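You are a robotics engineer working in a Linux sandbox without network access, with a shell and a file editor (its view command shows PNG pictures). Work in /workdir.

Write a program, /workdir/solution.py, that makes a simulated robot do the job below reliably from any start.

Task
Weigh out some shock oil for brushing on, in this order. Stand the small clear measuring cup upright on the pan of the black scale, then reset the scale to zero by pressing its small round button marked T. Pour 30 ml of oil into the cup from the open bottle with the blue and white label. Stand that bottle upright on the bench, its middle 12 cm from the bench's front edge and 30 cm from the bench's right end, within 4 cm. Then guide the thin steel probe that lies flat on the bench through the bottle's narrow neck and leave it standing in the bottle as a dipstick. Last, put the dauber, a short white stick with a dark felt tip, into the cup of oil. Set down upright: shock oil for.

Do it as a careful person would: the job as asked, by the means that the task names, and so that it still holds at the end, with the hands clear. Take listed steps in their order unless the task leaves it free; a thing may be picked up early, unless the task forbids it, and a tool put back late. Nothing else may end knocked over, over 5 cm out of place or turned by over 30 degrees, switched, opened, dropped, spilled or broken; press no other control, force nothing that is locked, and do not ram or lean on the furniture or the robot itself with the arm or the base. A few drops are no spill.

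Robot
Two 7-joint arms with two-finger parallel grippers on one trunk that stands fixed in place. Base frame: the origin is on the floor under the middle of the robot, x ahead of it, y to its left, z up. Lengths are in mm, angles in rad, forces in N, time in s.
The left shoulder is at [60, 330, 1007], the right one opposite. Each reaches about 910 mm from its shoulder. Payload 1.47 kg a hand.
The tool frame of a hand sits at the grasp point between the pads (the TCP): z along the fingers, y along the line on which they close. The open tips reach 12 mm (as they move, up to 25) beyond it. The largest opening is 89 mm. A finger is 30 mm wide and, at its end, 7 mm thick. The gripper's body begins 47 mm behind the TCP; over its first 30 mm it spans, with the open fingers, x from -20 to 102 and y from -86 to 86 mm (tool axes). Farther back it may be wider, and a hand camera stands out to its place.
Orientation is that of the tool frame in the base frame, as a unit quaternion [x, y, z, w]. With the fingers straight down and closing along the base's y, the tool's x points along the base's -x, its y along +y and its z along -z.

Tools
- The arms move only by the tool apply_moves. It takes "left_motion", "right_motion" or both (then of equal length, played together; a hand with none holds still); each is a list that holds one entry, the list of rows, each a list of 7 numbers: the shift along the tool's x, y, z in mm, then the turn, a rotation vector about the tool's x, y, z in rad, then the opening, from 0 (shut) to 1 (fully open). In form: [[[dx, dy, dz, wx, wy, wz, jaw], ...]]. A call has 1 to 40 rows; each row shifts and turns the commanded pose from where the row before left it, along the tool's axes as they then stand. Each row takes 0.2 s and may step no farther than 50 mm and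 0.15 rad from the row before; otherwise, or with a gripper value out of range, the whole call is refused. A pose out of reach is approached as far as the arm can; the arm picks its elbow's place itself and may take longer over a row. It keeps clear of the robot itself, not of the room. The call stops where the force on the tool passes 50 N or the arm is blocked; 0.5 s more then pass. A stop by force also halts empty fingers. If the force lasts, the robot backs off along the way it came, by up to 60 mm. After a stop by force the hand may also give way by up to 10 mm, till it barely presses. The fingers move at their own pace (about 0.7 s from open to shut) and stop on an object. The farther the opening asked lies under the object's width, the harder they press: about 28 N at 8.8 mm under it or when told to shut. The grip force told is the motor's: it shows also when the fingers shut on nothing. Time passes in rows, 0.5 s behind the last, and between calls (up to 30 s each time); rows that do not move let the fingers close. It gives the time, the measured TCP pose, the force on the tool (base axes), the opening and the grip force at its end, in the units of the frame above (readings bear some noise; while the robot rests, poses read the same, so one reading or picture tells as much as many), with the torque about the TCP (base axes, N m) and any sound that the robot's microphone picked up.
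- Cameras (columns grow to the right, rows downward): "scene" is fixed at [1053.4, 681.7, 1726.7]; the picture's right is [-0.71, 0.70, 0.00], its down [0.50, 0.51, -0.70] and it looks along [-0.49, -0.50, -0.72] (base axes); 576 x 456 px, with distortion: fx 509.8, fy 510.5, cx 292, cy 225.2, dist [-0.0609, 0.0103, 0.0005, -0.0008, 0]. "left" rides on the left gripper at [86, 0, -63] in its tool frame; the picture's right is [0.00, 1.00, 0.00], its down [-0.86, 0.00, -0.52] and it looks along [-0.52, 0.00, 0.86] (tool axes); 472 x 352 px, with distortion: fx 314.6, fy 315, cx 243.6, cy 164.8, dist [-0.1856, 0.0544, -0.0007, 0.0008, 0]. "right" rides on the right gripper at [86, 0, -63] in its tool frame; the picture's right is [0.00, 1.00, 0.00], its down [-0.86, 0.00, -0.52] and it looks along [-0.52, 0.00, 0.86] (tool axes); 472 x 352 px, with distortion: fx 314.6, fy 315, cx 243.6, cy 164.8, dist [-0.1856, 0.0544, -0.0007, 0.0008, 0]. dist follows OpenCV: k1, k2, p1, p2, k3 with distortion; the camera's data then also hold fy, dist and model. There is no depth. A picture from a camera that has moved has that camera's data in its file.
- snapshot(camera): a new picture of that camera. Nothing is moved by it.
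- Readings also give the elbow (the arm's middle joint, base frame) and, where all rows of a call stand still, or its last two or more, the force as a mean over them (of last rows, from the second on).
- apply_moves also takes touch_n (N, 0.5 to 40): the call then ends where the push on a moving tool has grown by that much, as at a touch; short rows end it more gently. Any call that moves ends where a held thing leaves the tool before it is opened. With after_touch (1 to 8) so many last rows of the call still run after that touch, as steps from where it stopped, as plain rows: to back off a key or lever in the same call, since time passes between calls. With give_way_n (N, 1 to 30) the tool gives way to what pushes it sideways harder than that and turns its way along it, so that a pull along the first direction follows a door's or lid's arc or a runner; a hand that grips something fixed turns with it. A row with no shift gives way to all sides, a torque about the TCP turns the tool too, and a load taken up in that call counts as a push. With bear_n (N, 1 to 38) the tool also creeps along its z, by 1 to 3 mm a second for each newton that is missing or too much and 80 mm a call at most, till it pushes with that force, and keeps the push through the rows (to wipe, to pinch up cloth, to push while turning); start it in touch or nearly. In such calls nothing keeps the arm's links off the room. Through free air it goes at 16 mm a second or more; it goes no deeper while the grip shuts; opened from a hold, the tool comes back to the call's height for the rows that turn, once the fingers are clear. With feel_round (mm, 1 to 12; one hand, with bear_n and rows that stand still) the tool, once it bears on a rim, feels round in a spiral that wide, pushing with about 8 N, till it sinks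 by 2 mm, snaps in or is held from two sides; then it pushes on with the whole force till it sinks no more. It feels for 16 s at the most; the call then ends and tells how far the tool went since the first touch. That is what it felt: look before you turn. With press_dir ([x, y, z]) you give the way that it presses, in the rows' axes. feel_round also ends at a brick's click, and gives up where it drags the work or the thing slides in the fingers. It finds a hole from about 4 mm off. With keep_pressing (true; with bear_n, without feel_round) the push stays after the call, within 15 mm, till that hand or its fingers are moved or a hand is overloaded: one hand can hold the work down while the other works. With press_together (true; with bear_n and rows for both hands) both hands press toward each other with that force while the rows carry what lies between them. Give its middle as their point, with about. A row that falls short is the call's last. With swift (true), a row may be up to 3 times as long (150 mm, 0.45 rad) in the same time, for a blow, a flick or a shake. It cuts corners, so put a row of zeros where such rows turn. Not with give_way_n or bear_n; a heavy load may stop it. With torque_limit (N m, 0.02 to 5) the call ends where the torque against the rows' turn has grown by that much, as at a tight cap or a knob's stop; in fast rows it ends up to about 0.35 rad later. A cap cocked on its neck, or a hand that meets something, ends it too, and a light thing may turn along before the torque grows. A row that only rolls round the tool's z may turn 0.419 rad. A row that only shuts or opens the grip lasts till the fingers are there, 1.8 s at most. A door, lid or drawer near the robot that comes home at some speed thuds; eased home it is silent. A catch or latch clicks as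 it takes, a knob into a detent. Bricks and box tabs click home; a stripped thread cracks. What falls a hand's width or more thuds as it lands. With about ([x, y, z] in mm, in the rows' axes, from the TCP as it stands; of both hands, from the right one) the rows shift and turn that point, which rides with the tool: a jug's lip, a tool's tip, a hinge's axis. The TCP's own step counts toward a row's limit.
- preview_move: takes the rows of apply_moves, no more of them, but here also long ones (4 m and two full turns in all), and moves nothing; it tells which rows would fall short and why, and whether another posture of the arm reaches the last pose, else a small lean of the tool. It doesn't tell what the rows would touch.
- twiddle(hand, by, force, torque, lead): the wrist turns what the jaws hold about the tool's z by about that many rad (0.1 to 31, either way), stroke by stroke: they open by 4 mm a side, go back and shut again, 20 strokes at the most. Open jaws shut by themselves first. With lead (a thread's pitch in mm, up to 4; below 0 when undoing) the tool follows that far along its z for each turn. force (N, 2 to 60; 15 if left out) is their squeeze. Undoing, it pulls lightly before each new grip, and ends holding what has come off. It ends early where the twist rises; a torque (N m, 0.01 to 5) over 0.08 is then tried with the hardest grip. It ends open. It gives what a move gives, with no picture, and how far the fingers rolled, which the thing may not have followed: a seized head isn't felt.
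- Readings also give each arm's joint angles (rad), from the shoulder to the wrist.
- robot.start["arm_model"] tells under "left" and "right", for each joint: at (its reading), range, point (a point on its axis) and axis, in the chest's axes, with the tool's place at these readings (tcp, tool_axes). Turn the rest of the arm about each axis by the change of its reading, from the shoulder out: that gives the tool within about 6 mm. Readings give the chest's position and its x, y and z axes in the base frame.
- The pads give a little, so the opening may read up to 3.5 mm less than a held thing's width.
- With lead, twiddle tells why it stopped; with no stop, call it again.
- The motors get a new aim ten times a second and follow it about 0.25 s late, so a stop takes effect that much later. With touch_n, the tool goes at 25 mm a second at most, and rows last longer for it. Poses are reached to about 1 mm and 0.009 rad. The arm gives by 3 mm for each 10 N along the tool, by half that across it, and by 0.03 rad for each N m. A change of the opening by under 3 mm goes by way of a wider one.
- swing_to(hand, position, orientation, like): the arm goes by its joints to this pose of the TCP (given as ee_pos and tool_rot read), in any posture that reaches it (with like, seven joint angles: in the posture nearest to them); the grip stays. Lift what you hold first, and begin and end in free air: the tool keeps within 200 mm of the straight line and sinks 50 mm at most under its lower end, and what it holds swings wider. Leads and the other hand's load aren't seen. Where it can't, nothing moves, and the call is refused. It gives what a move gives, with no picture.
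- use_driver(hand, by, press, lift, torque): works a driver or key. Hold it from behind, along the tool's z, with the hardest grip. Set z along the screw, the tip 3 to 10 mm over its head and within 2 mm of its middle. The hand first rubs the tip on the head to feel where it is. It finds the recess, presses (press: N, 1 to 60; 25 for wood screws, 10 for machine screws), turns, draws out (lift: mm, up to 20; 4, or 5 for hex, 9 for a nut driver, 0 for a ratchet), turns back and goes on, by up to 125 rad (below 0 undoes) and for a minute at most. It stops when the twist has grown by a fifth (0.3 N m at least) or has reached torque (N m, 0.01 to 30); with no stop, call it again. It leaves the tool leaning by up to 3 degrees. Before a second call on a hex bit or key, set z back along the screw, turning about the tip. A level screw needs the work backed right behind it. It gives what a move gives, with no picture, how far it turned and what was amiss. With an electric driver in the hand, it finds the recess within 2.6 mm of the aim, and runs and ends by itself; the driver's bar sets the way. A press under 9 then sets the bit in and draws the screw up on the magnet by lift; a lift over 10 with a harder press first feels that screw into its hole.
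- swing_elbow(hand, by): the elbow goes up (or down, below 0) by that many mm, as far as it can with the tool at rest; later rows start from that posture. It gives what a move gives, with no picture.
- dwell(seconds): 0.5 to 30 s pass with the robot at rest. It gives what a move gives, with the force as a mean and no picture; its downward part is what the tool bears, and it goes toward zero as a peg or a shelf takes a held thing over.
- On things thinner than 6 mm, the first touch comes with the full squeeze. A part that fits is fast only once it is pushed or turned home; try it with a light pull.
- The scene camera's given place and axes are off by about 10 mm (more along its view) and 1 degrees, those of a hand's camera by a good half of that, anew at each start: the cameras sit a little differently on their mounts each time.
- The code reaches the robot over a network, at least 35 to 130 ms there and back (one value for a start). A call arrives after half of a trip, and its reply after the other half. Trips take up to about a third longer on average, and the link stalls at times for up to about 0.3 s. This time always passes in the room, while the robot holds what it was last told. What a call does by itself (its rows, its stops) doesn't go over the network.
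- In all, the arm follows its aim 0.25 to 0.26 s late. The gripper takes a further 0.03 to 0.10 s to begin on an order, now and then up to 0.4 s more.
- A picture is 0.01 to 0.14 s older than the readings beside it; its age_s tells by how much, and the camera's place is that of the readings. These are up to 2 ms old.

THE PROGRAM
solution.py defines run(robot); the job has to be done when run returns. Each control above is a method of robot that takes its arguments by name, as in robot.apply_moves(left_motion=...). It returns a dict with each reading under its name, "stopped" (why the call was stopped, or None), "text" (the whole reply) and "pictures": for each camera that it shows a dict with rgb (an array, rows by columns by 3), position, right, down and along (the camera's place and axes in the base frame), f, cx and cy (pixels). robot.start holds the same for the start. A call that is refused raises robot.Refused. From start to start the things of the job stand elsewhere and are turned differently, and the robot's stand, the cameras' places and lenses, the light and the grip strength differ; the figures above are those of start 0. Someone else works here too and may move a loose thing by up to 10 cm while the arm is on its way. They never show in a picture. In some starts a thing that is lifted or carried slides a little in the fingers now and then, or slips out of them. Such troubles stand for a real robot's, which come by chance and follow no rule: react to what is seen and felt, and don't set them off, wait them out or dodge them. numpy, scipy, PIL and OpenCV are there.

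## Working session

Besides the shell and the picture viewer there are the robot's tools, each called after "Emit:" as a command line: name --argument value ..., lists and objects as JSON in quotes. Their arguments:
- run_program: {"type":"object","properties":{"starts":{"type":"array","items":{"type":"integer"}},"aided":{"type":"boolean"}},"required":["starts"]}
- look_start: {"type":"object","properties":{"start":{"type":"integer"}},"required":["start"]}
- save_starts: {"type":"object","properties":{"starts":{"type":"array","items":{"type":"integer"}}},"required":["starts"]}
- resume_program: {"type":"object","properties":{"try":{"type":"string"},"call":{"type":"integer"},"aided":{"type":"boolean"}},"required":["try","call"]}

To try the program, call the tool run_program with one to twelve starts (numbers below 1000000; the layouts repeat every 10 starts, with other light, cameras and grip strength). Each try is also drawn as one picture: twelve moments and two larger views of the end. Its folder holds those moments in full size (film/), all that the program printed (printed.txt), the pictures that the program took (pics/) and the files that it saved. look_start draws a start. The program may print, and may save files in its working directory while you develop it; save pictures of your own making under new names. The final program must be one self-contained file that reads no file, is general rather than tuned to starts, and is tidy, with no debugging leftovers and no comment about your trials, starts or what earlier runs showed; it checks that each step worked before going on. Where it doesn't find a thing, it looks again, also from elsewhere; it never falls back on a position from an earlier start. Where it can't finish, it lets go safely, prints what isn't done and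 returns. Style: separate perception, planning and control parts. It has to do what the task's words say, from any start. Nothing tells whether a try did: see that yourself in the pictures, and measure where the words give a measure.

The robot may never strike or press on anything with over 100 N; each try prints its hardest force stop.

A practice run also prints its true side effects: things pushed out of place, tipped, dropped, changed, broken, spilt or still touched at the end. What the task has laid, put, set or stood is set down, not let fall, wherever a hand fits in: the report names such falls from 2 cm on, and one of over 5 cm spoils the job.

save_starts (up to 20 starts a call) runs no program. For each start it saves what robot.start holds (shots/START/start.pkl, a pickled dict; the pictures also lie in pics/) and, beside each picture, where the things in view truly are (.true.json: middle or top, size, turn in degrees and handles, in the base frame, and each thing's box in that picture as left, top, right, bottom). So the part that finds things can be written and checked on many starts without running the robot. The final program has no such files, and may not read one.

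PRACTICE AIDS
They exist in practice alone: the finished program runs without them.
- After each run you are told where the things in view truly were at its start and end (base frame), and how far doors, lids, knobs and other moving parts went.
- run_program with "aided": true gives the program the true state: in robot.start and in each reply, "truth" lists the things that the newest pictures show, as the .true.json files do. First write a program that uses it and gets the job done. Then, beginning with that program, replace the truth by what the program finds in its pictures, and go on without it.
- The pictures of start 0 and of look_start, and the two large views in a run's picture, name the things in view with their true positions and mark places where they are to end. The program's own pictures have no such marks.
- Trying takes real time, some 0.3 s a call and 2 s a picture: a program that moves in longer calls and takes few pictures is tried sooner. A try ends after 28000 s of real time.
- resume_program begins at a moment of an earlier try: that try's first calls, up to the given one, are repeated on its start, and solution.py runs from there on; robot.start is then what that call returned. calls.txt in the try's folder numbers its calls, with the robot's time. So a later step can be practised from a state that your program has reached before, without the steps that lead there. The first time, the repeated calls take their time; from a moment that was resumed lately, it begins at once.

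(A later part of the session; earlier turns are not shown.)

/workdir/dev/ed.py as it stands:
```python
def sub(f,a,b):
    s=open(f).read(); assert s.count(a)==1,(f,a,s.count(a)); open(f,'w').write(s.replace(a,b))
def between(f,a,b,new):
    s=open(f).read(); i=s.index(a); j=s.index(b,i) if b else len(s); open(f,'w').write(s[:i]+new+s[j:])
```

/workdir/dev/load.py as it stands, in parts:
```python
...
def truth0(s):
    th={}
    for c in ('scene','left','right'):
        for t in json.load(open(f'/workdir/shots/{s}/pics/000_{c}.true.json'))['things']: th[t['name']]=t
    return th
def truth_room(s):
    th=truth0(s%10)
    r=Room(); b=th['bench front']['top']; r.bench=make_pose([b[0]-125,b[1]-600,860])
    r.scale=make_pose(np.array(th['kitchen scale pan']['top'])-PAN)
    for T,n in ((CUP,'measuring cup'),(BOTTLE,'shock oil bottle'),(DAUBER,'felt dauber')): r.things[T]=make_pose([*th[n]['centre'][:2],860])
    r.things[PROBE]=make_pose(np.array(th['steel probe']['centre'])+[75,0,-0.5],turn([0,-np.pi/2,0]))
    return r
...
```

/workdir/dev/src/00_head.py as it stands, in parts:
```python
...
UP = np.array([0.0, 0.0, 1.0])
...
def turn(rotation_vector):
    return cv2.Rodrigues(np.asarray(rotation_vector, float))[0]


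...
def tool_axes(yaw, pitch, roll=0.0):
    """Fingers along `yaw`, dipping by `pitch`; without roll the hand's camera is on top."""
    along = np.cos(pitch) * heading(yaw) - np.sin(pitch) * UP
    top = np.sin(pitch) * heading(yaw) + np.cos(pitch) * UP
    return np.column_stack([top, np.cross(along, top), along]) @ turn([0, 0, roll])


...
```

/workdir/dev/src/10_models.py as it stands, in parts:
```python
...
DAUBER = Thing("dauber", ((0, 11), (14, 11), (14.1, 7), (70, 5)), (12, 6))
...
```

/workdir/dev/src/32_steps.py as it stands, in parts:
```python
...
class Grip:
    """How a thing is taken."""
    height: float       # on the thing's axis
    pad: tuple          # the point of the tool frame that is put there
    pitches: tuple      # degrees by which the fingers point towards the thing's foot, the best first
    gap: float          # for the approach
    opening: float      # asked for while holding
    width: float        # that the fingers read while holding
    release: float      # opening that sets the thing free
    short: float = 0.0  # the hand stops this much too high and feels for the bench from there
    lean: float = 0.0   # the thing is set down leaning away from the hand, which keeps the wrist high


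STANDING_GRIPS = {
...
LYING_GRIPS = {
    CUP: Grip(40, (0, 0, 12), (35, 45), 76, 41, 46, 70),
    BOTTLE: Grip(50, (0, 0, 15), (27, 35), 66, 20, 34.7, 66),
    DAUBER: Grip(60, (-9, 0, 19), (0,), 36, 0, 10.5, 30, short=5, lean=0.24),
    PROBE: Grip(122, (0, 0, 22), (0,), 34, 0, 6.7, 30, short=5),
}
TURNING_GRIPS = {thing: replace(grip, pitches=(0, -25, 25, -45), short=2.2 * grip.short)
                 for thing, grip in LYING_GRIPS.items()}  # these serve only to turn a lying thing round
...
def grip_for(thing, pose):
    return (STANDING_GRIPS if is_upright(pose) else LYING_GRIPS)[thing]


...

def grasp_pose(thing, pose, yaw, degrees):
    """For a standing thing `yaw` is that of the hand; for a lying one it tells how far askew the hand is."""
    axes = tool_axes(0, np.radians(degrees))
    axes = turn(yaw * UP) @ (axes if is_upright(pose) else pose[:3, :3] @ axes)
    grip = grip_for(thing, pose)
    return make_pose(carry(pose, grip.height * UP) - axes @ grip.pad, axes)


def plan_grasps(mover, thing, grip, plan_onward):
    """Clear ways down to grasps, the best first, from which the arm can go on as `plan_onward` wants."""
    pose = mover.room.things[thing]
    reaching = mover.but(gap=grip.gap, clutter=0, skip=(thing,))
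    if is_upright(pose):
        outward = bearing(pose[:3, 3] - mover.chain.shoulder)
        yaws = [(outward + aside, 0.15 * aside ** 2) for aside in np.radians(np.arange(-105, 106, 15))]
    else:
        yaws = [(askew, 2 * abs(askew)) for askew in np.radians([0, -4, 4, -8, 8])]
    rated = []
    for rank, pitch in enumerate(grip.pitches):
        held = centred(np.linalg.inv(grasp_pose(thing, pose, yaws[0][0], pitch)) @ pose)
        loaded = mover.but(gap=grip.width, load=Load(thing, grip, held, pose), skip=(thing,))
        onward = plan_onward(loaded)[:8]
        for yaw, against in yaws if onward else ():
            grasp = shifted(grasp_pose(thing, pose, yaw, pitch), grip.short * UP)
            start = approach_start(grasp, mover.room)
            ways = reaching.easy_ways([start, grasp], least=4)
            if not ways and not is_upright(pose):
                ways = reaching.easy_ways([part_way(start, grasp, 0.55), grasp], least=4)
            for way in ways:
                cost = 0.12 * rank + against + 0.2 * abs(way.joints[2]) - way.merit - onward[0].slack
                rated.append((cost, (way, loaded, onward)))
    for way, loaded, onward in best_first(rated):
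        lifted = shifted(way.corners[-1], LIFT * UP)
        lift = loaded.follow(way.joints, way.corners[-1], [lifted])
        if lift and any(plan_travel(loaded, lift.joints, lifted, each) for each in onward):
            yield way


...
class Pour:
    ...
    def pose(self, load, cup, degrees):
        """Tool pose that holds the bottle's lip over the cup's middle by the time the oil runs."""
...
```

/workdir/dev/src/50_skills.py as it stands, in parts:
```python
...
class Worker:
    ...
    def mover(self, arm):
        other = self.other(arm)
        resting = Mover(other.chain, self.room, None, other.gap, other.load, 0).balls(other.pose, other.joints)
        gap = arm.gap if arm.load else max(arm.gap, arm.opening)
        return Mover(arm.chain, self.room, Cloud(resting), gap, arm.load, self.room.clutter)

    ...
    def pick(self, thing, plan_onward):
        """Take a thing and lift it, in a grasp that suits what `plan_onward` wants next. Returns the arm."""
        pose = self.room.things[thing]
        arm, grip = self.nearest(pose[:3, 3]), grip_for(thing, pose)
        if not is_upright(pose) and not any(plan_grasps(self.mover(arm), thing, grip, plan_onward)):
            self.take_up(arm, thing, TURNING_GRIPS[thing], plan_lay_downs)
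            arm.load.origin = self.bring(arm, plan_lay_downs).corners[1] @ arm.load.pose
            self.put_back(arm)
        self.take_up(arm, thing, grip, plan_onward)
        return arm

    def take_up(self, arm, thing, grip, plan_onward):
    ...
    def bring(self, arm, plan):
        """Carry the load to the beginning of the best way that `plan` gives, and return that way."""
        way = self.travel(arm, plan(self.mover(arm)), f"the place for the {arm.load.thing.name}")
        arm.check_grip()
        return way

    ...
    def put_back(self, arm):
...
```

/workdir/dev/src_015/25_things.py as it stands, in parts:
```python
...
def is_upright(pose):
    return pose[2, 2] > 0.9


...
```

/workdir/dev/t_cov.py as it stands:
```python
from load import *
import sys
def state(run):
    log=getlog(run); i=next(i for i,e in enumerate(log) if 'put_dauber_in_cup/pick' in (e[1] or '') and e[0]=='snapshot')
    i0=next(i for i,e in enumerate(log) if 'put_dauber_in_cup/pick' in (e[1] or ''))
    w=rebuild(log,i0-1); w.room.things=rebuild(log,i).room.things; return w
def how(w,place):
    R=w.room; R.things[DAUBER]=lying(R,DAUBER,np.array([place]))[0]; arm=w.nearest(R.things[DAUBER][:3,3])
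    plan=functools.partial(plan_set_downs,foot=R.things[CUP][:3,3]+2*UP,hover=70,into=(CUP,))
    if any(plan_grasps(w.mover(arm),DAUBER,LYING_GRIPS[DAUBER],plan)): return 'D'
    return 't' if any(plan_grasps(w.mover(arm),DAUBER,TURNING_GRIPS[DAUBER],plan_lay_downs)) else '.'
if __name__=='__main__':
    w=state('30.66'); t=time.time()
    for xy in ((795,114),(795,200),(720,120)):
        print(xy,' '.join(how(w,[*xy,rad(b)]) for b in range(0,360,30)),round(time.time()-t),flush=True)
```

View /workdir/tmp/z.png

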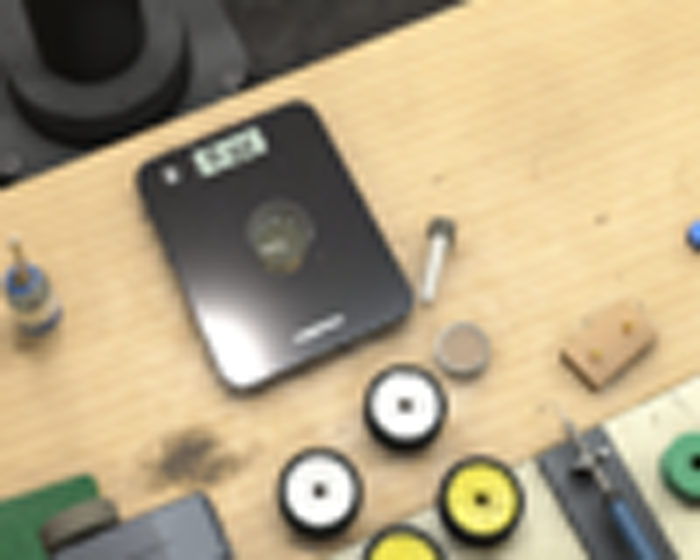

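```bash
cd /workdir/dev; export OMP_NUM_THREADS=1 OPENBLAS_NUM_THREADS=1; python - <<'E'
from ed import *
f='src/32_steps.py'
sub(f,'''keeps the wrist high
''','''keeps the wrist high
    roll: float = 0.0   # of the hand about a lying thing's axis, which lets the arm reach farther
''')
between(f,'TURNING_GRIPS = ','LIFT = ','''# These serve only to move a lying thing to a better place. The dauber can also be taken by its felt for that.
TURNING_GRIPS = {thing: [replace(grip, pitches=(0, -25, 25, -45), short=2.2 * grip.short)]
                 for thing, grip in LYING_GRIPS.items()}
TURNING_GRIPS[DAUBER] += [Grip(7, (0, 0, 15), (0, -25, 25, -45), 40, 10, 21.5, 40, short=13, roll=roll)
                          for roll in (0, 0.25, -0.25)]
''')
sub(f,'''def grasp_pose(thing, pose, yaw, degrees):''','''def grasp_pose(grip, pose, yaw, degrees):''')
sub(f,'''    axes = tool_axes(0, np.radians(degrees))
    axes = turn(yaw * UP) @ (axes if is_upright(pose) else pose[:3, :3] @ axes)
    grip = grip_for(thing, pose)
''','''    axes = tool_axes(grip.roll, np.radians(degrees))
    axes = turn(yaw * UP) @ (axes if is_upright(pose) else pose[:3, :3] @ axes)
''')
sub(f,'grasp_pose(thing, pose, yaws[0][0], pitch)','grasp_pose(grip, pose, yaws[0][0], pitch)')
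sub(f,'grasp_pose(thing, pose, yaw, pitch)','grasp_pose(grip, pose, yaw, pitch)')
sub('src/50_skills.py','''            self.take_up(arm, thing, TURNING_GRIPS[thing], plan_lay_downs)
            arm.load.origin = self.bring(arm, plan_lay_downs).corners[1] @ arm.load.pose
            self.put_back(arm)
        self.take_up(arm, thing, grip, plan_onward)
        return arm
''','''            self.lay_apart(arm, thing)
        self.take_up(arm, thing, grip, plan_onward)
        return arm

    def lay_apart(self, arm, thing):
        """Move a thing that lies awkwardly to where it can be taken well."""
        grips = (each for each in TURNING_GRIPS[thing] if any(plan_grasps(self.mover(arm), thing, each, plan_lay_downs)))
        self.take_up(arm, thing, next(grips, TURNING_GRIPS[thing][0]), plan_lay_downs)
        arm.load.origin = self.bring(arm, plan_lay_downs).corners[1] @ arm.load.pose
        self.put_back(arm)
''')
sub('src/50_skills.py','''        grips = (each for each in TURNING_GRIPS[thing] if any(plan_grasps(self.mover(arm), thing, each, plan_lay_downs)))
        self.take_up(arm, thing, next(grips, TURNING_GRIPS[thing][0]), plan_lay_downs)
''','''        grips = TURNING_GRIPS[thing]
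        grip = next((grip for grip in grips if any(plan_grasps(self.mover(arm), thing, grip, plan_lay_downs))), grips[0])
        self.take_up(arm, thing, grip, plan_lay_downs)
''')
sub('src/50_skills.py','''        grips = TURNING_GRIPS[thing]
        grip = next((grip for grip in grips if any(plan_grasps(self.mover(arm), thing, grip, plan_lay_downs))), grips[0])
''','''        mover, grips = self.mover(arm), TURNING_GRIPS[thing]
        grip = next((grip for grip in grips if any(plan_grasps(mover, thing, grip, plan_lay_downs))), grips[0])
''')
sub('t_cov.py',"return 't' if any(plan_grasps(w.mover(arm),DAUBER,TURNING_GRIPS[DAUBER],plan_lay_downs)) else '.'","return next((c for c,g in zip('tfrr',TURNING_GRIPS[DAUBER]) if any(plan_grasps(w.mover(arm),DAUBER,g,plan_lay_downs))),'.')")
from load import *
print(truth0(0)['felt dauber'])
E
awk 'length>120 {print FILENAME": "FNR}' src/*.py; python t_cov.py; cat /tmp/chain1
```

```text
{'name': 'felt dauber', 'centre': [492.0, 402.0, 895.0], 'size': [22.0, 22.0, 70.0], 'yaw': -155.0, 'tilt': 0, 'foot_top_z': [860.0, 930.0]}
(795, 114) . t . . . . . f . r f f 68
(795, 200) t t t r f D D f f r t t 106
(720, 120) t t t D D D D f f f f f 135
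30.70 [634.  19.] [594. 260.] slide 1 grasp (-22, 27) cl 19 21s pours 21 ok 12 #0 [-38. -73.] cl 14 slack None looks 11 setdowns 0 [ 0.05 -0.74 -0.66]
30.70 [631.  14.] [546. 224.] slide -2 grasp (-57, 27) cl 19 22s pours 17 ok 12 #0 [ -87. -122.] cl 15 slack 1.0 looks 37 setdowns 6 [0.14 1.18 1.14]
30.70 [644.   3.] [614. 216.] slide 1 grasp (-57, 27) cl 19 24s pours 18 ok 12 #0 [ -87. -122.] cl 14 slack 1.0 looks 36 setdowns 6 [0.16 1.16 1.14]
30.71 [685.  35.] [650. 323.] slide 1 NO GRASP
30.71 [697.  41.] [697. 316.] slide 8 grasp (-1, 35) cl 18 28s pours 16 ok 12 #0 [-58. -93.] cl 12 slack 1.0 looks 6 setdowns 8 [ 1.42 -0.91  0.4 ]
30.71 [696.  51.] [667. 324.] slide 8 grasp (14, 27) cl 12 37s pours 4 ok 4 #0 [-42. -77.] cl 10 slack 1.0 looks 7 setdowns 6 [ 0.56 -1.17 -0.46]
30.62 [688. -17.] [825. 125.] slide 4 grasp (-15, 27) cl 19 26s pours 31 ok 12 #0 [-39. -94.] cl 9 slack 1.0 looks 5 setdowns 8 [ 0.57 -0.57 -0.41]
```

```bash
cat /tmp/chain1; cd /workdir/dev; ls; ls src; wc -l src/*; ps aux | grep python | head
```

```text
30.70 [634.  19.] [594. 260.] slide 1 grasp (-22, 27) cl 19 21s pours 21 ok 12 #0 [-38. -73.] cl 14 slack None looks 11 setdowns 0 [ 0.05 -0.74 -0.66]
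30.70 [631.  14.] [546. 224.] slide -2 grasp (-57, 27) cl 19 22s pours 17 ok 12 #0 [ -87. -122.] cl 15 slack 1.0 looks 37 setdowns 6 [0.14 1.18 1.14]
30.70 [644.   3.] [614. 216.] slide 1 grasp (-57, 27) cl 19 24s pours 18 ok 12 #0 [ -87. -122.] cl 14 slack 1.0 looks 36 setdowns 6 [0.16 1.16 1.14]
30.71 [685.  35.] [650. 323.] slide 1 NO GRASP
30.71 [697.  41.] [697. 316.] slide 8 grasp (-1, 35) cl 18 28s pours 16 ok 12 #0 [-58. -93.] cl 12 slack 1.0 looks 6 setdowns 8 [ 1.42 -0.91  0.4 ]
30.71 [696.  51.] [667. 324.] slide 8 grasp (14, 27) cl 12 37s pours 4 ok 4 #0 [-42. -77.] cl 10 slack 1.0 looks 7 setdowns 6 [ 0.56 -1.17 -0.46]
30.62 [688. -17.] [825. 125.] slide 4 grasp (-15, 27) cl 19 26s pours 31 ok 12 #0 [-39. -94.] cl 9 slack 1.0 looks 5 setdowns 8 [ 0.57 -0.57 -0.41]
calls.py
cam0.py
chk.py
data
dbg.py
e1.py
e2.py
e3.py
e4.py
e5.py
e6.py
e7.py
ed.py
final_a.py
final_b.py
lib0.py
load.py
mk.sh
mkdata.py
mont.py
pd.py
puddle.py
sh2.py
show.py
src
src_015
src_029b
stub.py
swings.pkl
t_all.py
t_b.py
t_c.py
t_c2.py
t_cache.py
t_cal.py
t_cert.py
t_cert2.py
t_cert3.py
t_chain.py
t_chain2.py
t_cov.py
t_cup.py
t_dig0.py
t_dig1.py
t_dig2.py
t_disp.py
t_dm.py
t_dm2.py
t_exp.py
t_f.py
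t_false.py
t_first.py
t_fp.py
t_g.py
t_g2.py
t_h.py
t_h2.py
t_hand.py
t_hb.py
t_hb2.py
t_in.py
t_kin.py
t_l3.py
t_ld.py
t_ld2.py
t_ld3.py
t_ld4.py
t_ld5.py
t_lip.py
t_lip2.py
t_lip3.py
t_ly.py
t_ly2.py
t_map.py
t_mg.py
t_p.py
t_p2.py
t_plan.py
t_pour.py
t_pr.py
t_probe.py
t_prof.py
t_r.py
t_r2.py
t_r3.py
t_s1.py
t_s2.py
t_s3.py
t_s4.py
t_s5.py
t_s6.py
t_s7.py
t_s8.py
t_sc.py
t_seat.py
t_sv.py
t_sv2.py
t_sw2.py
t_sw3.py
t_swing.py
t_th.py
t_th2.py
t_tr.py
t_v.py
t_watch.py
t_watch2.py
t_watch3.py
t_watch4.py
t_wb.py
t_x.py
00_head.py
10_models.py
20_view.py
22_scale.py
23_digits.py
24_bench.py
25_things.py
30_plan.py
32_steps.py
40_control.py
50_skills.py
60_job.py
   92 src/00_head.py
   88 src/10_models.py
  138 src/20_view.py
   99 src/22_scale.py
   80 src/23_digits.py
   34 src/24_bench.py
  336 src/25_things.py
  287 src/30_plan.py
  259 src/32_steps.py
  120 src/40_control.py
  267 src/50_skills.py
  193 src/60_job.py
 1993 total
agent     2284  0.0  0.0   4320  2696 ?        S    12:24   0:00 grep python
```

```bash
cd /workdir/dev; cat src/00_head.py src/10_models.py src/30_plan.py
```

```text
"""Weigh out 30 ml of shock oil, then stand the probe in the bottle and the dauber in the cup.

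The file has five parts: models of the things, perception, planning, control, and the job.
Lengths are in mm, forces in N, and angles in radians unless a name says degrees.
A pose is a 4 x 4 matrix in the robot's base frame.
"""
import copy
import functools
import itertools
from dataclasses import dataclass, replace

import cv2
import numpy as np
from scipy import ndimage
from scipy.optimize import least_squares
from scipy.spatial import cKDTree
from scipy.spatial.transform import Rotation

UP = np.array([0.0, 0.0, 1.0])
HANDS = ("left", "right")


class Trouble(Exception):
    """A step did not work out."""


def rating_of(rated):
    return rated[0]


# ======================================================================================
# Geometry
# ======================================================================================

def unit(vector):
    vector = np.asarray(vector, float)
    return vector / np.linalg.norm(vector, axis=-1, keepdims=True)


def heading(angle):
    return np.array([np.cos(angle), np.sin(angle), 0.0])


def bearing(vector):
    return np.arctan2(vector[1], vector[0])


def turn(rotation_vector):
    return cv2.Rodrigues(np.asarray(rotation_vector, float))[0]


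def turn_between(first, second):
    """Rotation vector, in the axes of `first`, that leads from one rotation to another."""
    return Rotation.from_matrix(first[:3, :3].T @ second[:3, :3]).as_rotvec()


def make_pose(position, rotation=np.eye(3)):
    pose = np.eye(4)
    pose[:3, :3], pose[:3, 3] = rotation, position
    return pose


def shifted(pose, shift):
    return make_pose(pose[:3, 3] + shift, pose[:3, :3])


def carry(pose, points):
    """Points given in the frame `pose`, expressed in that frame's parent."""
    return np.asarray(points, float) @ pose[:3, :3].T + pose[:3, 3]


def tool_axes(yaw, pitch, roll=0.0):
    """Fingers along `yaw`, dipping by `pitch`; without roll the hand's camera is on top."""
    along = np.cos(pitch) * heading(yaw) - np.sin(pitch) * UP
    top = np.sin(pitch) * heading(yaw) + np.cos(pitch) * UP
    return np.column_stack([top, np.cross(along, top), along]) @ turn([0, 0, roll])


def tool_yaw(pose):
    return bearing(np.cross(UP, pose[:3, 1]))


def part_way(start, goal, share):
    position = start[:3, 3] + share * (goal[:3, 3] - start[:3, 3])
    return make_pose(position, start[:3, :3] @ turn(share * turn_between(start, goal)))


def steps_between(start, goal, step, angle):
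    """Poses on the straight way from `start` (left out) to `goal`."""
    length, spin = np.linalg.norm(goal[:3, 3] - start[:3, 3]), np.linalg.norm(turn_between(start, goal))
    count = max(1, int(np.ceil(max(length / step, spin / angle) - 1e-9)))
    return [part_way(start, goal, i / count) for i in range(1, count)] + [goal]


# ======================================================================================
# Models of the things and of the hand
# ======================================================================================

@dataclass(frozen=True)
class Thing:
    """A thing that is round about its own z axis. Its frame lies in the middle of its foot."""
    name: str
    profile: tuple  # (height, radius) from the foot up
    lying: tuple    # how high its axis is at the foot and at the top when it lies

    @property
    def height(self):
        return self.profile[-1][0]

    def radius(self, height):
        return np.interp(height, *zip(*self.profile))

    def middle(self, pose):
        return carry(pose, self.height / 2 * UP)

    @functools.cache
    def skin(self):
        """Points on the surface, in the thing's frame."""
        heights = np.linspace(0, self.height, int(self.height / 6) + 2)
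        angles = np.linspace(0, 2 * np.pi, 16, endpoint=False)
        return np.array([self.radius(h) * heading(a) + h * UP for h in heights for a in angles])

    def balls(self, pose):
        heights = np.linspace(self.radius(0), self.height - self.radius(self.height), 12)
        return np.c_[carry(pose, np.outer(heights, UP)), self.radius(heights)]

    def distance(self, pose, points):
        local = (points - pose[:3, 3]) @ pose[:3, :3]
        aside = np.hypot(local[:, 0], local[:, 1]) - self.radius(local[:, 2])
        beyond = np.maximum(local[:, 2] - self.height, -local[:, 2])
        return np.hypot(np.maximum(aside, 0), np.maximum(beyond, 0)) + np.minimum(np.maximum(aside, beyond), 0)


CUP = Thing("cup", ((0, 18.5), (50, 25)), (18.5, 25))
BOTTLE = Thing("bottle", ((0, 16), (3, 18), (68, 18), (75, 16), (82, 12), (85, 12), (85.1, 9.3), (98, 9.3)), (18, 18))
DAUBER = Thing("dauber", ((0, 11), (14, 11), (14.1, 7), (70, 5)), (12, 6))
PROBE = Thing("probe", ((0, 1), (5, 1.7), (78, 1.7), (82, 3.5), (150, 3.5)), (3, 3.5))  # its foot is its tip
THINGS = (BOTTLE, CUP, DAUBER, PROBE)
CUP_GRAMS = 8

# The scale's frame lies in the middle of its display; x leads to the pan, y to the left.
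DISPLAY_SIZE = np.array([24.2, 60.2])
SCALE_HEIGHT = 18.0
SCALE_MIDDLE, SCALE_HALF = np.array([85.5, 0, -9]), np.array([110, 85, 9])
PAN = np.array([103.5, 0, 0])
TARE_BUTTON = np.array([0, -55.0, 3])

CLUTTER_HEIGHT = 20.0  # small things that lie about are allowed for everywhere on the bench
CROWDED_FROM = 335.0   # this far behind the display the bench is full of tall things

FULL_GAP = 89.0


def finger_reach(gap):
    """How far the fingertips stand out beyond the TCP; the fingers swing on 55 mm links."""
    return np.sqrt(55 ** 2 - (gap / 2 - 9) ** 2) - 30


def box_skin(low, high, spacing):
    counts = np.ceil(np.subtract(high, low) / spacing).astype(int) + 1
    grids = [np.linspace(*span) for span in zip(low, high, counts)]
    points = np.stack(np.meshgrid(*grids), -1).reshape(-1, 3)
    return points[np.any(np.isclose(points, low) | np.isclose(points, high), axis=1)]


@functools.cache
def hand_balls(gap):
    """Gripper, camera and flange as balls (x, y, z, radius) in the tool frame."""
    tip, half = finger_reach(gap), gap / 2
    knuckle = np.array([0, 42 + 0.42 * gap, -38 - 0.3 * gap])
    finger = np.vstack([box_skin([-15, half, tip - 11], [15, half + 7, tip], 7.5),
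                        box_skin([-15, half, tip - 40], [15, half + 13, tip - 11], 7.5)])
    links = np.vstack([np.linspace([0, half + 9, tip - 46], knuckle, 5), np.linspace(knuckle, [0, 42, -85], 5)])
    body = box_skin([-1, -51, -150], [1, 51, -47], [0.3, 9, 9])
    body[:, 0] *= np.interp(body[:, 2], [-150, -56, -47], [38, 28, 22])
    parts = [(finger, 0), (finger * [1, -1, 1], 0), (links, 11), (links * [1, -1, 1], 11), (body, 0),
             (box_skin([-58, -18, -118], [-33, 18, -80], 9), 0),
             (np.linspace([35, 0, -120], [80, 0, -88], 6), 8), (np.array([[90, 0, -78]]), 23),
             (np.linspace([0, 0, -165], [0, 0, -265], 6), 42)]
    return np.vstack([np.c_[points, np.full(len(points), radius)] for points, radius in parts])


# ======================================================================================
# Planning: the arms and the room
# ======================================================================================

class Chain:
    """Kinematics of one arm, from the model that the robot hands out."""

    EASE = np.array([0, 0, 0.4, 0, 0.15, 0, 0.01])  # pull of each joint towards zero
    MARGIN = np.array([0.4] * 6 + [0.14])           # liked distance from each joint's ends

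    def __init__(self, model, chest):
        self.points = carry(chest, model["point"])
        self.axes = unit(np.array(model["axis"]) @ chest[:3, :3].T)
        self.at = np.array(model["at"])
        self.low, self.high = np.array(model["range"]).T
        self.tool = chest @ make_pose(model["tcp"], np.array(model["tool_axes"]).T)
        self.shoulder = self.points[0]

    def forward(self, joints):
        """The tool's pose, and a point on and the direction of each joint's axis."""
        rotation, shift = np.eye(3), np.zeros(3)
        points, axes = np.empty((7, 3)), np.empty((7, 3))
        for i, change in enumerate(joints - self.at):
            points[i], axes[i] = rotation @ self.points[i] + shift, rotation @ self.axes[i]
            rotation = rotation @ turn(self.axes[i] * change)
            shift = points[i] - rotation @ self.points[i]
        return make_pose(shift, rotation) @ self.tool, points, axes

    def solve(self, pose, joints, rounds=10, easing=0):
        """Joint angles for `pose` by the least motion from `joints`, as the arm finds them, or None."""
        for i in range(rounds + easing):
            tool, points, axes = self.forward(joints)
            error = np.r_[(pose[:3, 3] - tool[:3, 3]) / 300, cv2.Rodrigues(pose[:3, :3] @ tool[:3, :3].T)[0].ravel()]
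            size = np.linalg.norm(error)
            if size < 3e-3 and i >= easing:
                return joints
            jacobian = np.vstack([np.cross(axes, tool[:3, 3] - points).T / 300, axes.T])
            inverse = jacobian.T @ np.linalg.inv(jacobian @ jacobian.T + (1e-4 + 0.05 * size) * np.eye(6))
            step = inverse @ error
            if i < easing:
                step += self.easing_step(joints, np.linalg.svd(jacobian)[2][-1])
            joints = np.clip(joints + step / max(1.0, 2 * np.abs(step).max()), self.low, self.high)
        return None

    def easing_step(self, joints, free):
        """A step along `free`, which leaves the tool in place, to less twist and away from the joints' ends."""
        excess = joints - np.clip(joints, self.low + self.MARGIN, self.high - self.MARGIN)
        pull, stiffness = self.EASE * joints + 20 * excess, self.EASE + 20 * (excess != 0)
        return free * np.clip(-0.6 * (free @ pull) / (free ** 2 @ stiffness + 0.05), -0.25, 0.25)

    def easy_postures(self, pose):
        """Joint angles for `pose` with the elbow up and the wrist little twisted: none, one, or one each way round."""
        seed = np.array([0, 0.2, 0, 1.8, 0, 0, 0])
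        seed[0] = bearing(pose[:3, 3] - 150 * pose[:3, 2] - self.shoulder) * np.sign(self.axes[0][2])
        for joint, angles in ((5, np.linspace(-1.2, 1.6, 5)), (6, np.linspace(-2.8, 2.8, 7))):
            tries = [np.where(np.arange(7) == joint, angle, seed) for angle in angles]
            column = 2 if joint == 5 else 0
            seed = max(tries, key=lambda joints: self.forward(joints)[0][:3, column] @ pose[:3, column])
        seeds = [seed] + [seed * [1, 1, 1, 1, 1, 1, -1]] * int(abs(seed[6]) > 2.7)
        postures = [self.solve(pose, seed, easing=16) for seed in seeds]
        return [joints for joints in postures if joints is not None]

    def slack(self, joints):
        """1 if the arm is well away from its joints' ends and from full stretch, down to 0 if it is there."""
        ends = np.minimum(joints - self.low, self.high - joints) / self.MARGIN
        return min(1.0, ends.min(), (joints[3] - 0.5) / 0.5)

    @staticmethod
    def is_folded(joints):
        """True if the wrist bends the hand's camera nearer to the forearm than a swing allows."""
        return -joints[5] * np.cos(joints[6]) > 0.9

    def balls(self, joints):
        """Forearm and wrist as balls (x, y, z, radius) in the base frame."""
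        _, points, axes = self.forward(joints)
        forearm = np.linspace(points[3], points[5], 6)
        wrist = points[5] + np.outer([-55, 0, 55], axes[5])
        return np.vstack([np.c_[forearm, np.full(6, 60)], np.c_[wrist, np.full(3, 50)]])


def box_distance(local, half):
    beyond = np.abs(local) - half
    return np.linalg.norm(np.maximum(beyond, 0), axis=1) + np.minimum(beyond.max(axis=1), 0)


class Room:
    """What is known of the bench and the things on it."""

    def __init__(self):
        self.scale = None  # frame in the middle of the scale's display
        self.bench = None  # frame at the front right corner of the bench top: x inwards, y to the left
        self.things = {}  # Thing -> pose, for the things that no hand holds
        self.clutter = BOTTLE.height  # height kept free everywhere; lowered once the things are found

    @property
    def top(self):
        return self.scale[2, 3] - SCALE_HEIGHT

    def work_area(self, step):
        """A grid on the part of the bench top where the things may be."""
        return level_grid(self.scale, np.arange(-50.0, 306, step), np.arange(-490.0, 680, step)) - SCALE_HEIGHT * UP

    def by_scale(self, points):
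        return (points - self.scale[:3, 3]) @ self.scale[:3, :3]

    def on_scale(self, points):
        return np.all(np.abs(self.by_scale(points) - SCALE_MIDDLE)[..., :2] < SCALE_HALF[:2], axis=-1)

    def grounded(self, points):
        """The points, put down on the scale or on the bench."""
        return points * [1, 1, 0] + (self.top + SCALE_HEIGHT * self.on_scale(points))[..., None] * UP

    def distance(self, points, skip, clutter):
        """Distance of each point from the nearest obstacle."""
        local = self.by_scale(points)
        above = points[:, 2] - self.top - clutter
        if self.bench is not None:
            in_front = (self.bench[:3, 3] - points) @ self.bench[:3, 0] - 10
            above = np.where(in_front > 0, np.hypot(in_front, np.maximum(above, 0)), above)
        spans = [above, box_distance(local - SCALE_MIDDLE, SCALE_HALF),
                 box_distance(local - [1000 + CROWDED_FROM, 0, 0], [1000, 2000, 140])]
        spans += [thing.distance(pose, points) for thing, pose in self.things.items() if thing not in skip]
        return np.min(spans, axis=0)


class Cloud:
    """An obstacle made of balls."""

    def __init__(self, balls):
        self.radii, self.tree = np.append(balls[:, 3], 0), cKDTree(balls[:, :3])

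    def distance(self, points):
        spans, nearest = self.tree.query(points, k=4, distance_upper_bound=200)
        return (spans - self.radii[nearest]).min(axis=1)


@dataclass
class Load:
    thing: Thing
    grip: "Grip"
    pose: np.ndarray    # of the thing in the tool frame
    origin: np.ndarray  # the pose that it was taken from

    def tool_pose(self, pose):
        """Where the tool must be for the thing to be at `pose`."""
        return pose @ np.linalg.inv(self.pose)

    def stays_upright(self):
        return self.thing in (CUP, BOTTLE) and is_upright(self.origin)

    def spills(self, tool):
        return self.thing is BOTTLE and (tool @ self.pose)[2, 2] < -0.06

    def slide(self):
        """How far the thing has slid from where the pads took it."""
        return np.linalg.norm(carry(self.pose, self.grip.height * UP) - self.grip.pad)


@dataclass
class Way:
    """Straight moves through `corners`, as simulated."""
    corners: list
    first_joints: np.ndarray
    joints: np.ndarray
    clearance: float
    slack: float
    pour: "Pour" = None  # if the way is that of a pour

    @property
    def merit(self):
        return min(self.clearance, 20) / 20 + self.slack


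@dataclass(frozen=True)
class Mover:
    """Checks the moves of one arm while the other one rests."""
    chain: Chain
    room: Room
    other: Cloud
    gap: float
    load: Load
    clutter: float
    skip: tuple = ()  # things that the hand may come close to
    into: tuple = ()  # things that only the load may come close to

    def but(self, **changes):
        return replace(self, **changes)

    def balls(self, pose, joints):
        """Hand, arm and load as balls in the base frame."""
        hand = hand_balls(round(self.gap))
        balls = [np.c_[carry(pose, hand[:, :3]), hand[:, 3]]]
        if joints is not None:
            balls.append(self.chain.balls(joints))
        if self.load is not None:
            balls.append(np.pad(carry(pose @ self.load.pose, self.load.thing.skin()), ((0, 0), (0, 1))))
        return np.vstack(balls)

    def clearance(self, pose, joints):
        """Least distance from the room and, less a margin, from the other arm; there is none where oil would spill."""
        if self.load and self.load.spills(pose) and CUP not in self.into:
            return -100.0
        balls = self.balls(pose, joints)
        own = len(balls) - (len(self.load.thing.skin()) if self.load else 0)
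        sparse = np.vstack([balls[::7], balls[balls[:, 3] > 20]])
        spans = [self.room.distance(balls[:own, :3], self.skip, self.clutter) - balls[:own, 3],
                 self.other.distance(sparse[:, :3]) - sparse[:, 3] - 20]
        if self.load:
            spans.append(self.room.distance(balls[own:, :3], self.skip + self.into, self.clutter))
        return np.concatenate(spans).min()

    def follow(self, joints, start, corners, least=-np.inf):
        """The way through `corners`, or None if the arm cannot keep to it with `least` clearance."""
        first_joints, clearance, slack = joints, np.inf, np.inf
        for before, goal in zip([start] + corners, corners):
            for pose in steps_between(before, goal, 20, 0.09):
                previous, joints = joints, self.chain.solve(pose, joints)
                if joints is None or np.abs(joints - previous).max() > 0.4:
                    return None
                clearance = min(clearance, self.clearance(pose, joints))
                slack = min(slack, self.chain.slack(joints))
                if clearance < least:
                    return None
        return Way(corners, first_joints, joints, clearance, slack)

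    def easy_ways(self, corners, least):
        """The clear ways through `corners` that begin at the first one in an easy posture."""
        if self.clearance(corners[0], None) < least:
            return []
        ways = [self.follow(joints, corners[0], corners, least) for joints in self.chain.easy_postures(corners[0])]
        return [way for way in ways if way and way.slack > 0.25]

    def route(self, joints, start, goal):
        """The lowest clear way to `goal`, or None."""
        wanted = min(22, self.clearance(start, joints) - 1.5, max(self.clearance(goal, None) - 1.5, 3))
        ends = np.array([start[2, 3], goal[2, 3]])
        lifts = [(0, 0)] + [ends.max() + rise - ends for rise in (0, 30, 60, 100, 150)] + [(80, 0), (0, 80)]
        for lift in lifts:
            corners = [shifted(pose, rise * UP) for pose, rise in zip((start, goal), lift) if rise > 1] + [goal]
            way = self.follow(joints, start, corners, wanted)
            if way and way.slack > min(0.2, self.chain.slack(joints) - 0.05):
                return way
        return None

    def swept(self, joints, corners):
        """Balls that fill the space which arm, hand and load take at `corners`."""
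        balls = []
        for pose in corners:
            posture = self.chain.solve(pose, joints, rounds=30)
            joints = joints if posture is None else posture
            balls.append(self.balls(pose, joints))
        return np.vstack(balls)

    def can_swing(self, joints, goal_joints):
        """True if the move by the joints stays clear of everything and within what the robot allows."""
        between = np.linspace(joints, goal_joints, 16)
        poses = [self.chain.forward(angles)[0] for angles in between]
        path = np.array(poses)[:, :3, 3]
        bulge = cKDTree(np.linspace(path[0], path[-1], 50)).query(path)[0].max()
        sag = path[[0, -1], 2].min() - path[:, 2].min()
        return (bulge < 180 and sag < 40 and not any(map(Chain.is_folded, between))
                and all(clearance > 45 for clearance in map(self.clearance, poses, between)))

    def glide(self, rise, descent):
        """The tool's way in a swing between the ends of two ways, as straight moves, or None."""
        count = int(np.abs(descent.joints - rise.joints).max() / 0.15) + 2
        corners = [self.chain.forward(joints)[0] for joints in np.linspace(rise.joints, descent.joints, count)[1:-1]]
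        return self.follow(rise.joints, rise.corners[-1], corners + descent.corners, least=30)

    def ways_out(self, joints, pose):
        """Straight ways from `pose` to places in free air where a swing can begin or end, the shortest first."""
        home = -heading(bearing(pose[:3, 3] - self.chain.shoulder))
        least = min(20, self.clearance(pose, joints) - 1.5)
        changes = itertools.product((200, 270), (0, 110), (0, 0.4, -0.4, 0.8))
        for height, back, dip in sorted(changes, key=lambda change: np.abs(change) @ [1, 0.8, 150]):
            out = shifted(pose, max(20, self.room.top + height - pose[2, 3]) * UP + back * home)
            way = self.follow(joints, pose, [out @ make_pose(np.zeros(3), turn([0, -dip, 0]))], least)
            if way and way.slack > min(0.2, self.chain.slack(joints) - 0.05) and not Chain.is_folded(way.joints):
                yield way

    def sees(self, eye, targets):
        """True if neither the other arm nor a thing is between `eye` and the targets."""
        lines = np.linspace(eye[None], targets + 30 * unit(eye - targets), 30).reshape(-1, 3)
        spans = [thing.distance(pose, lines) for thing, pose in self.room.things.items() if thing not in self.skip]
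        return np.min(spans + [self.other.distance(lines) - 4]) > 2
```

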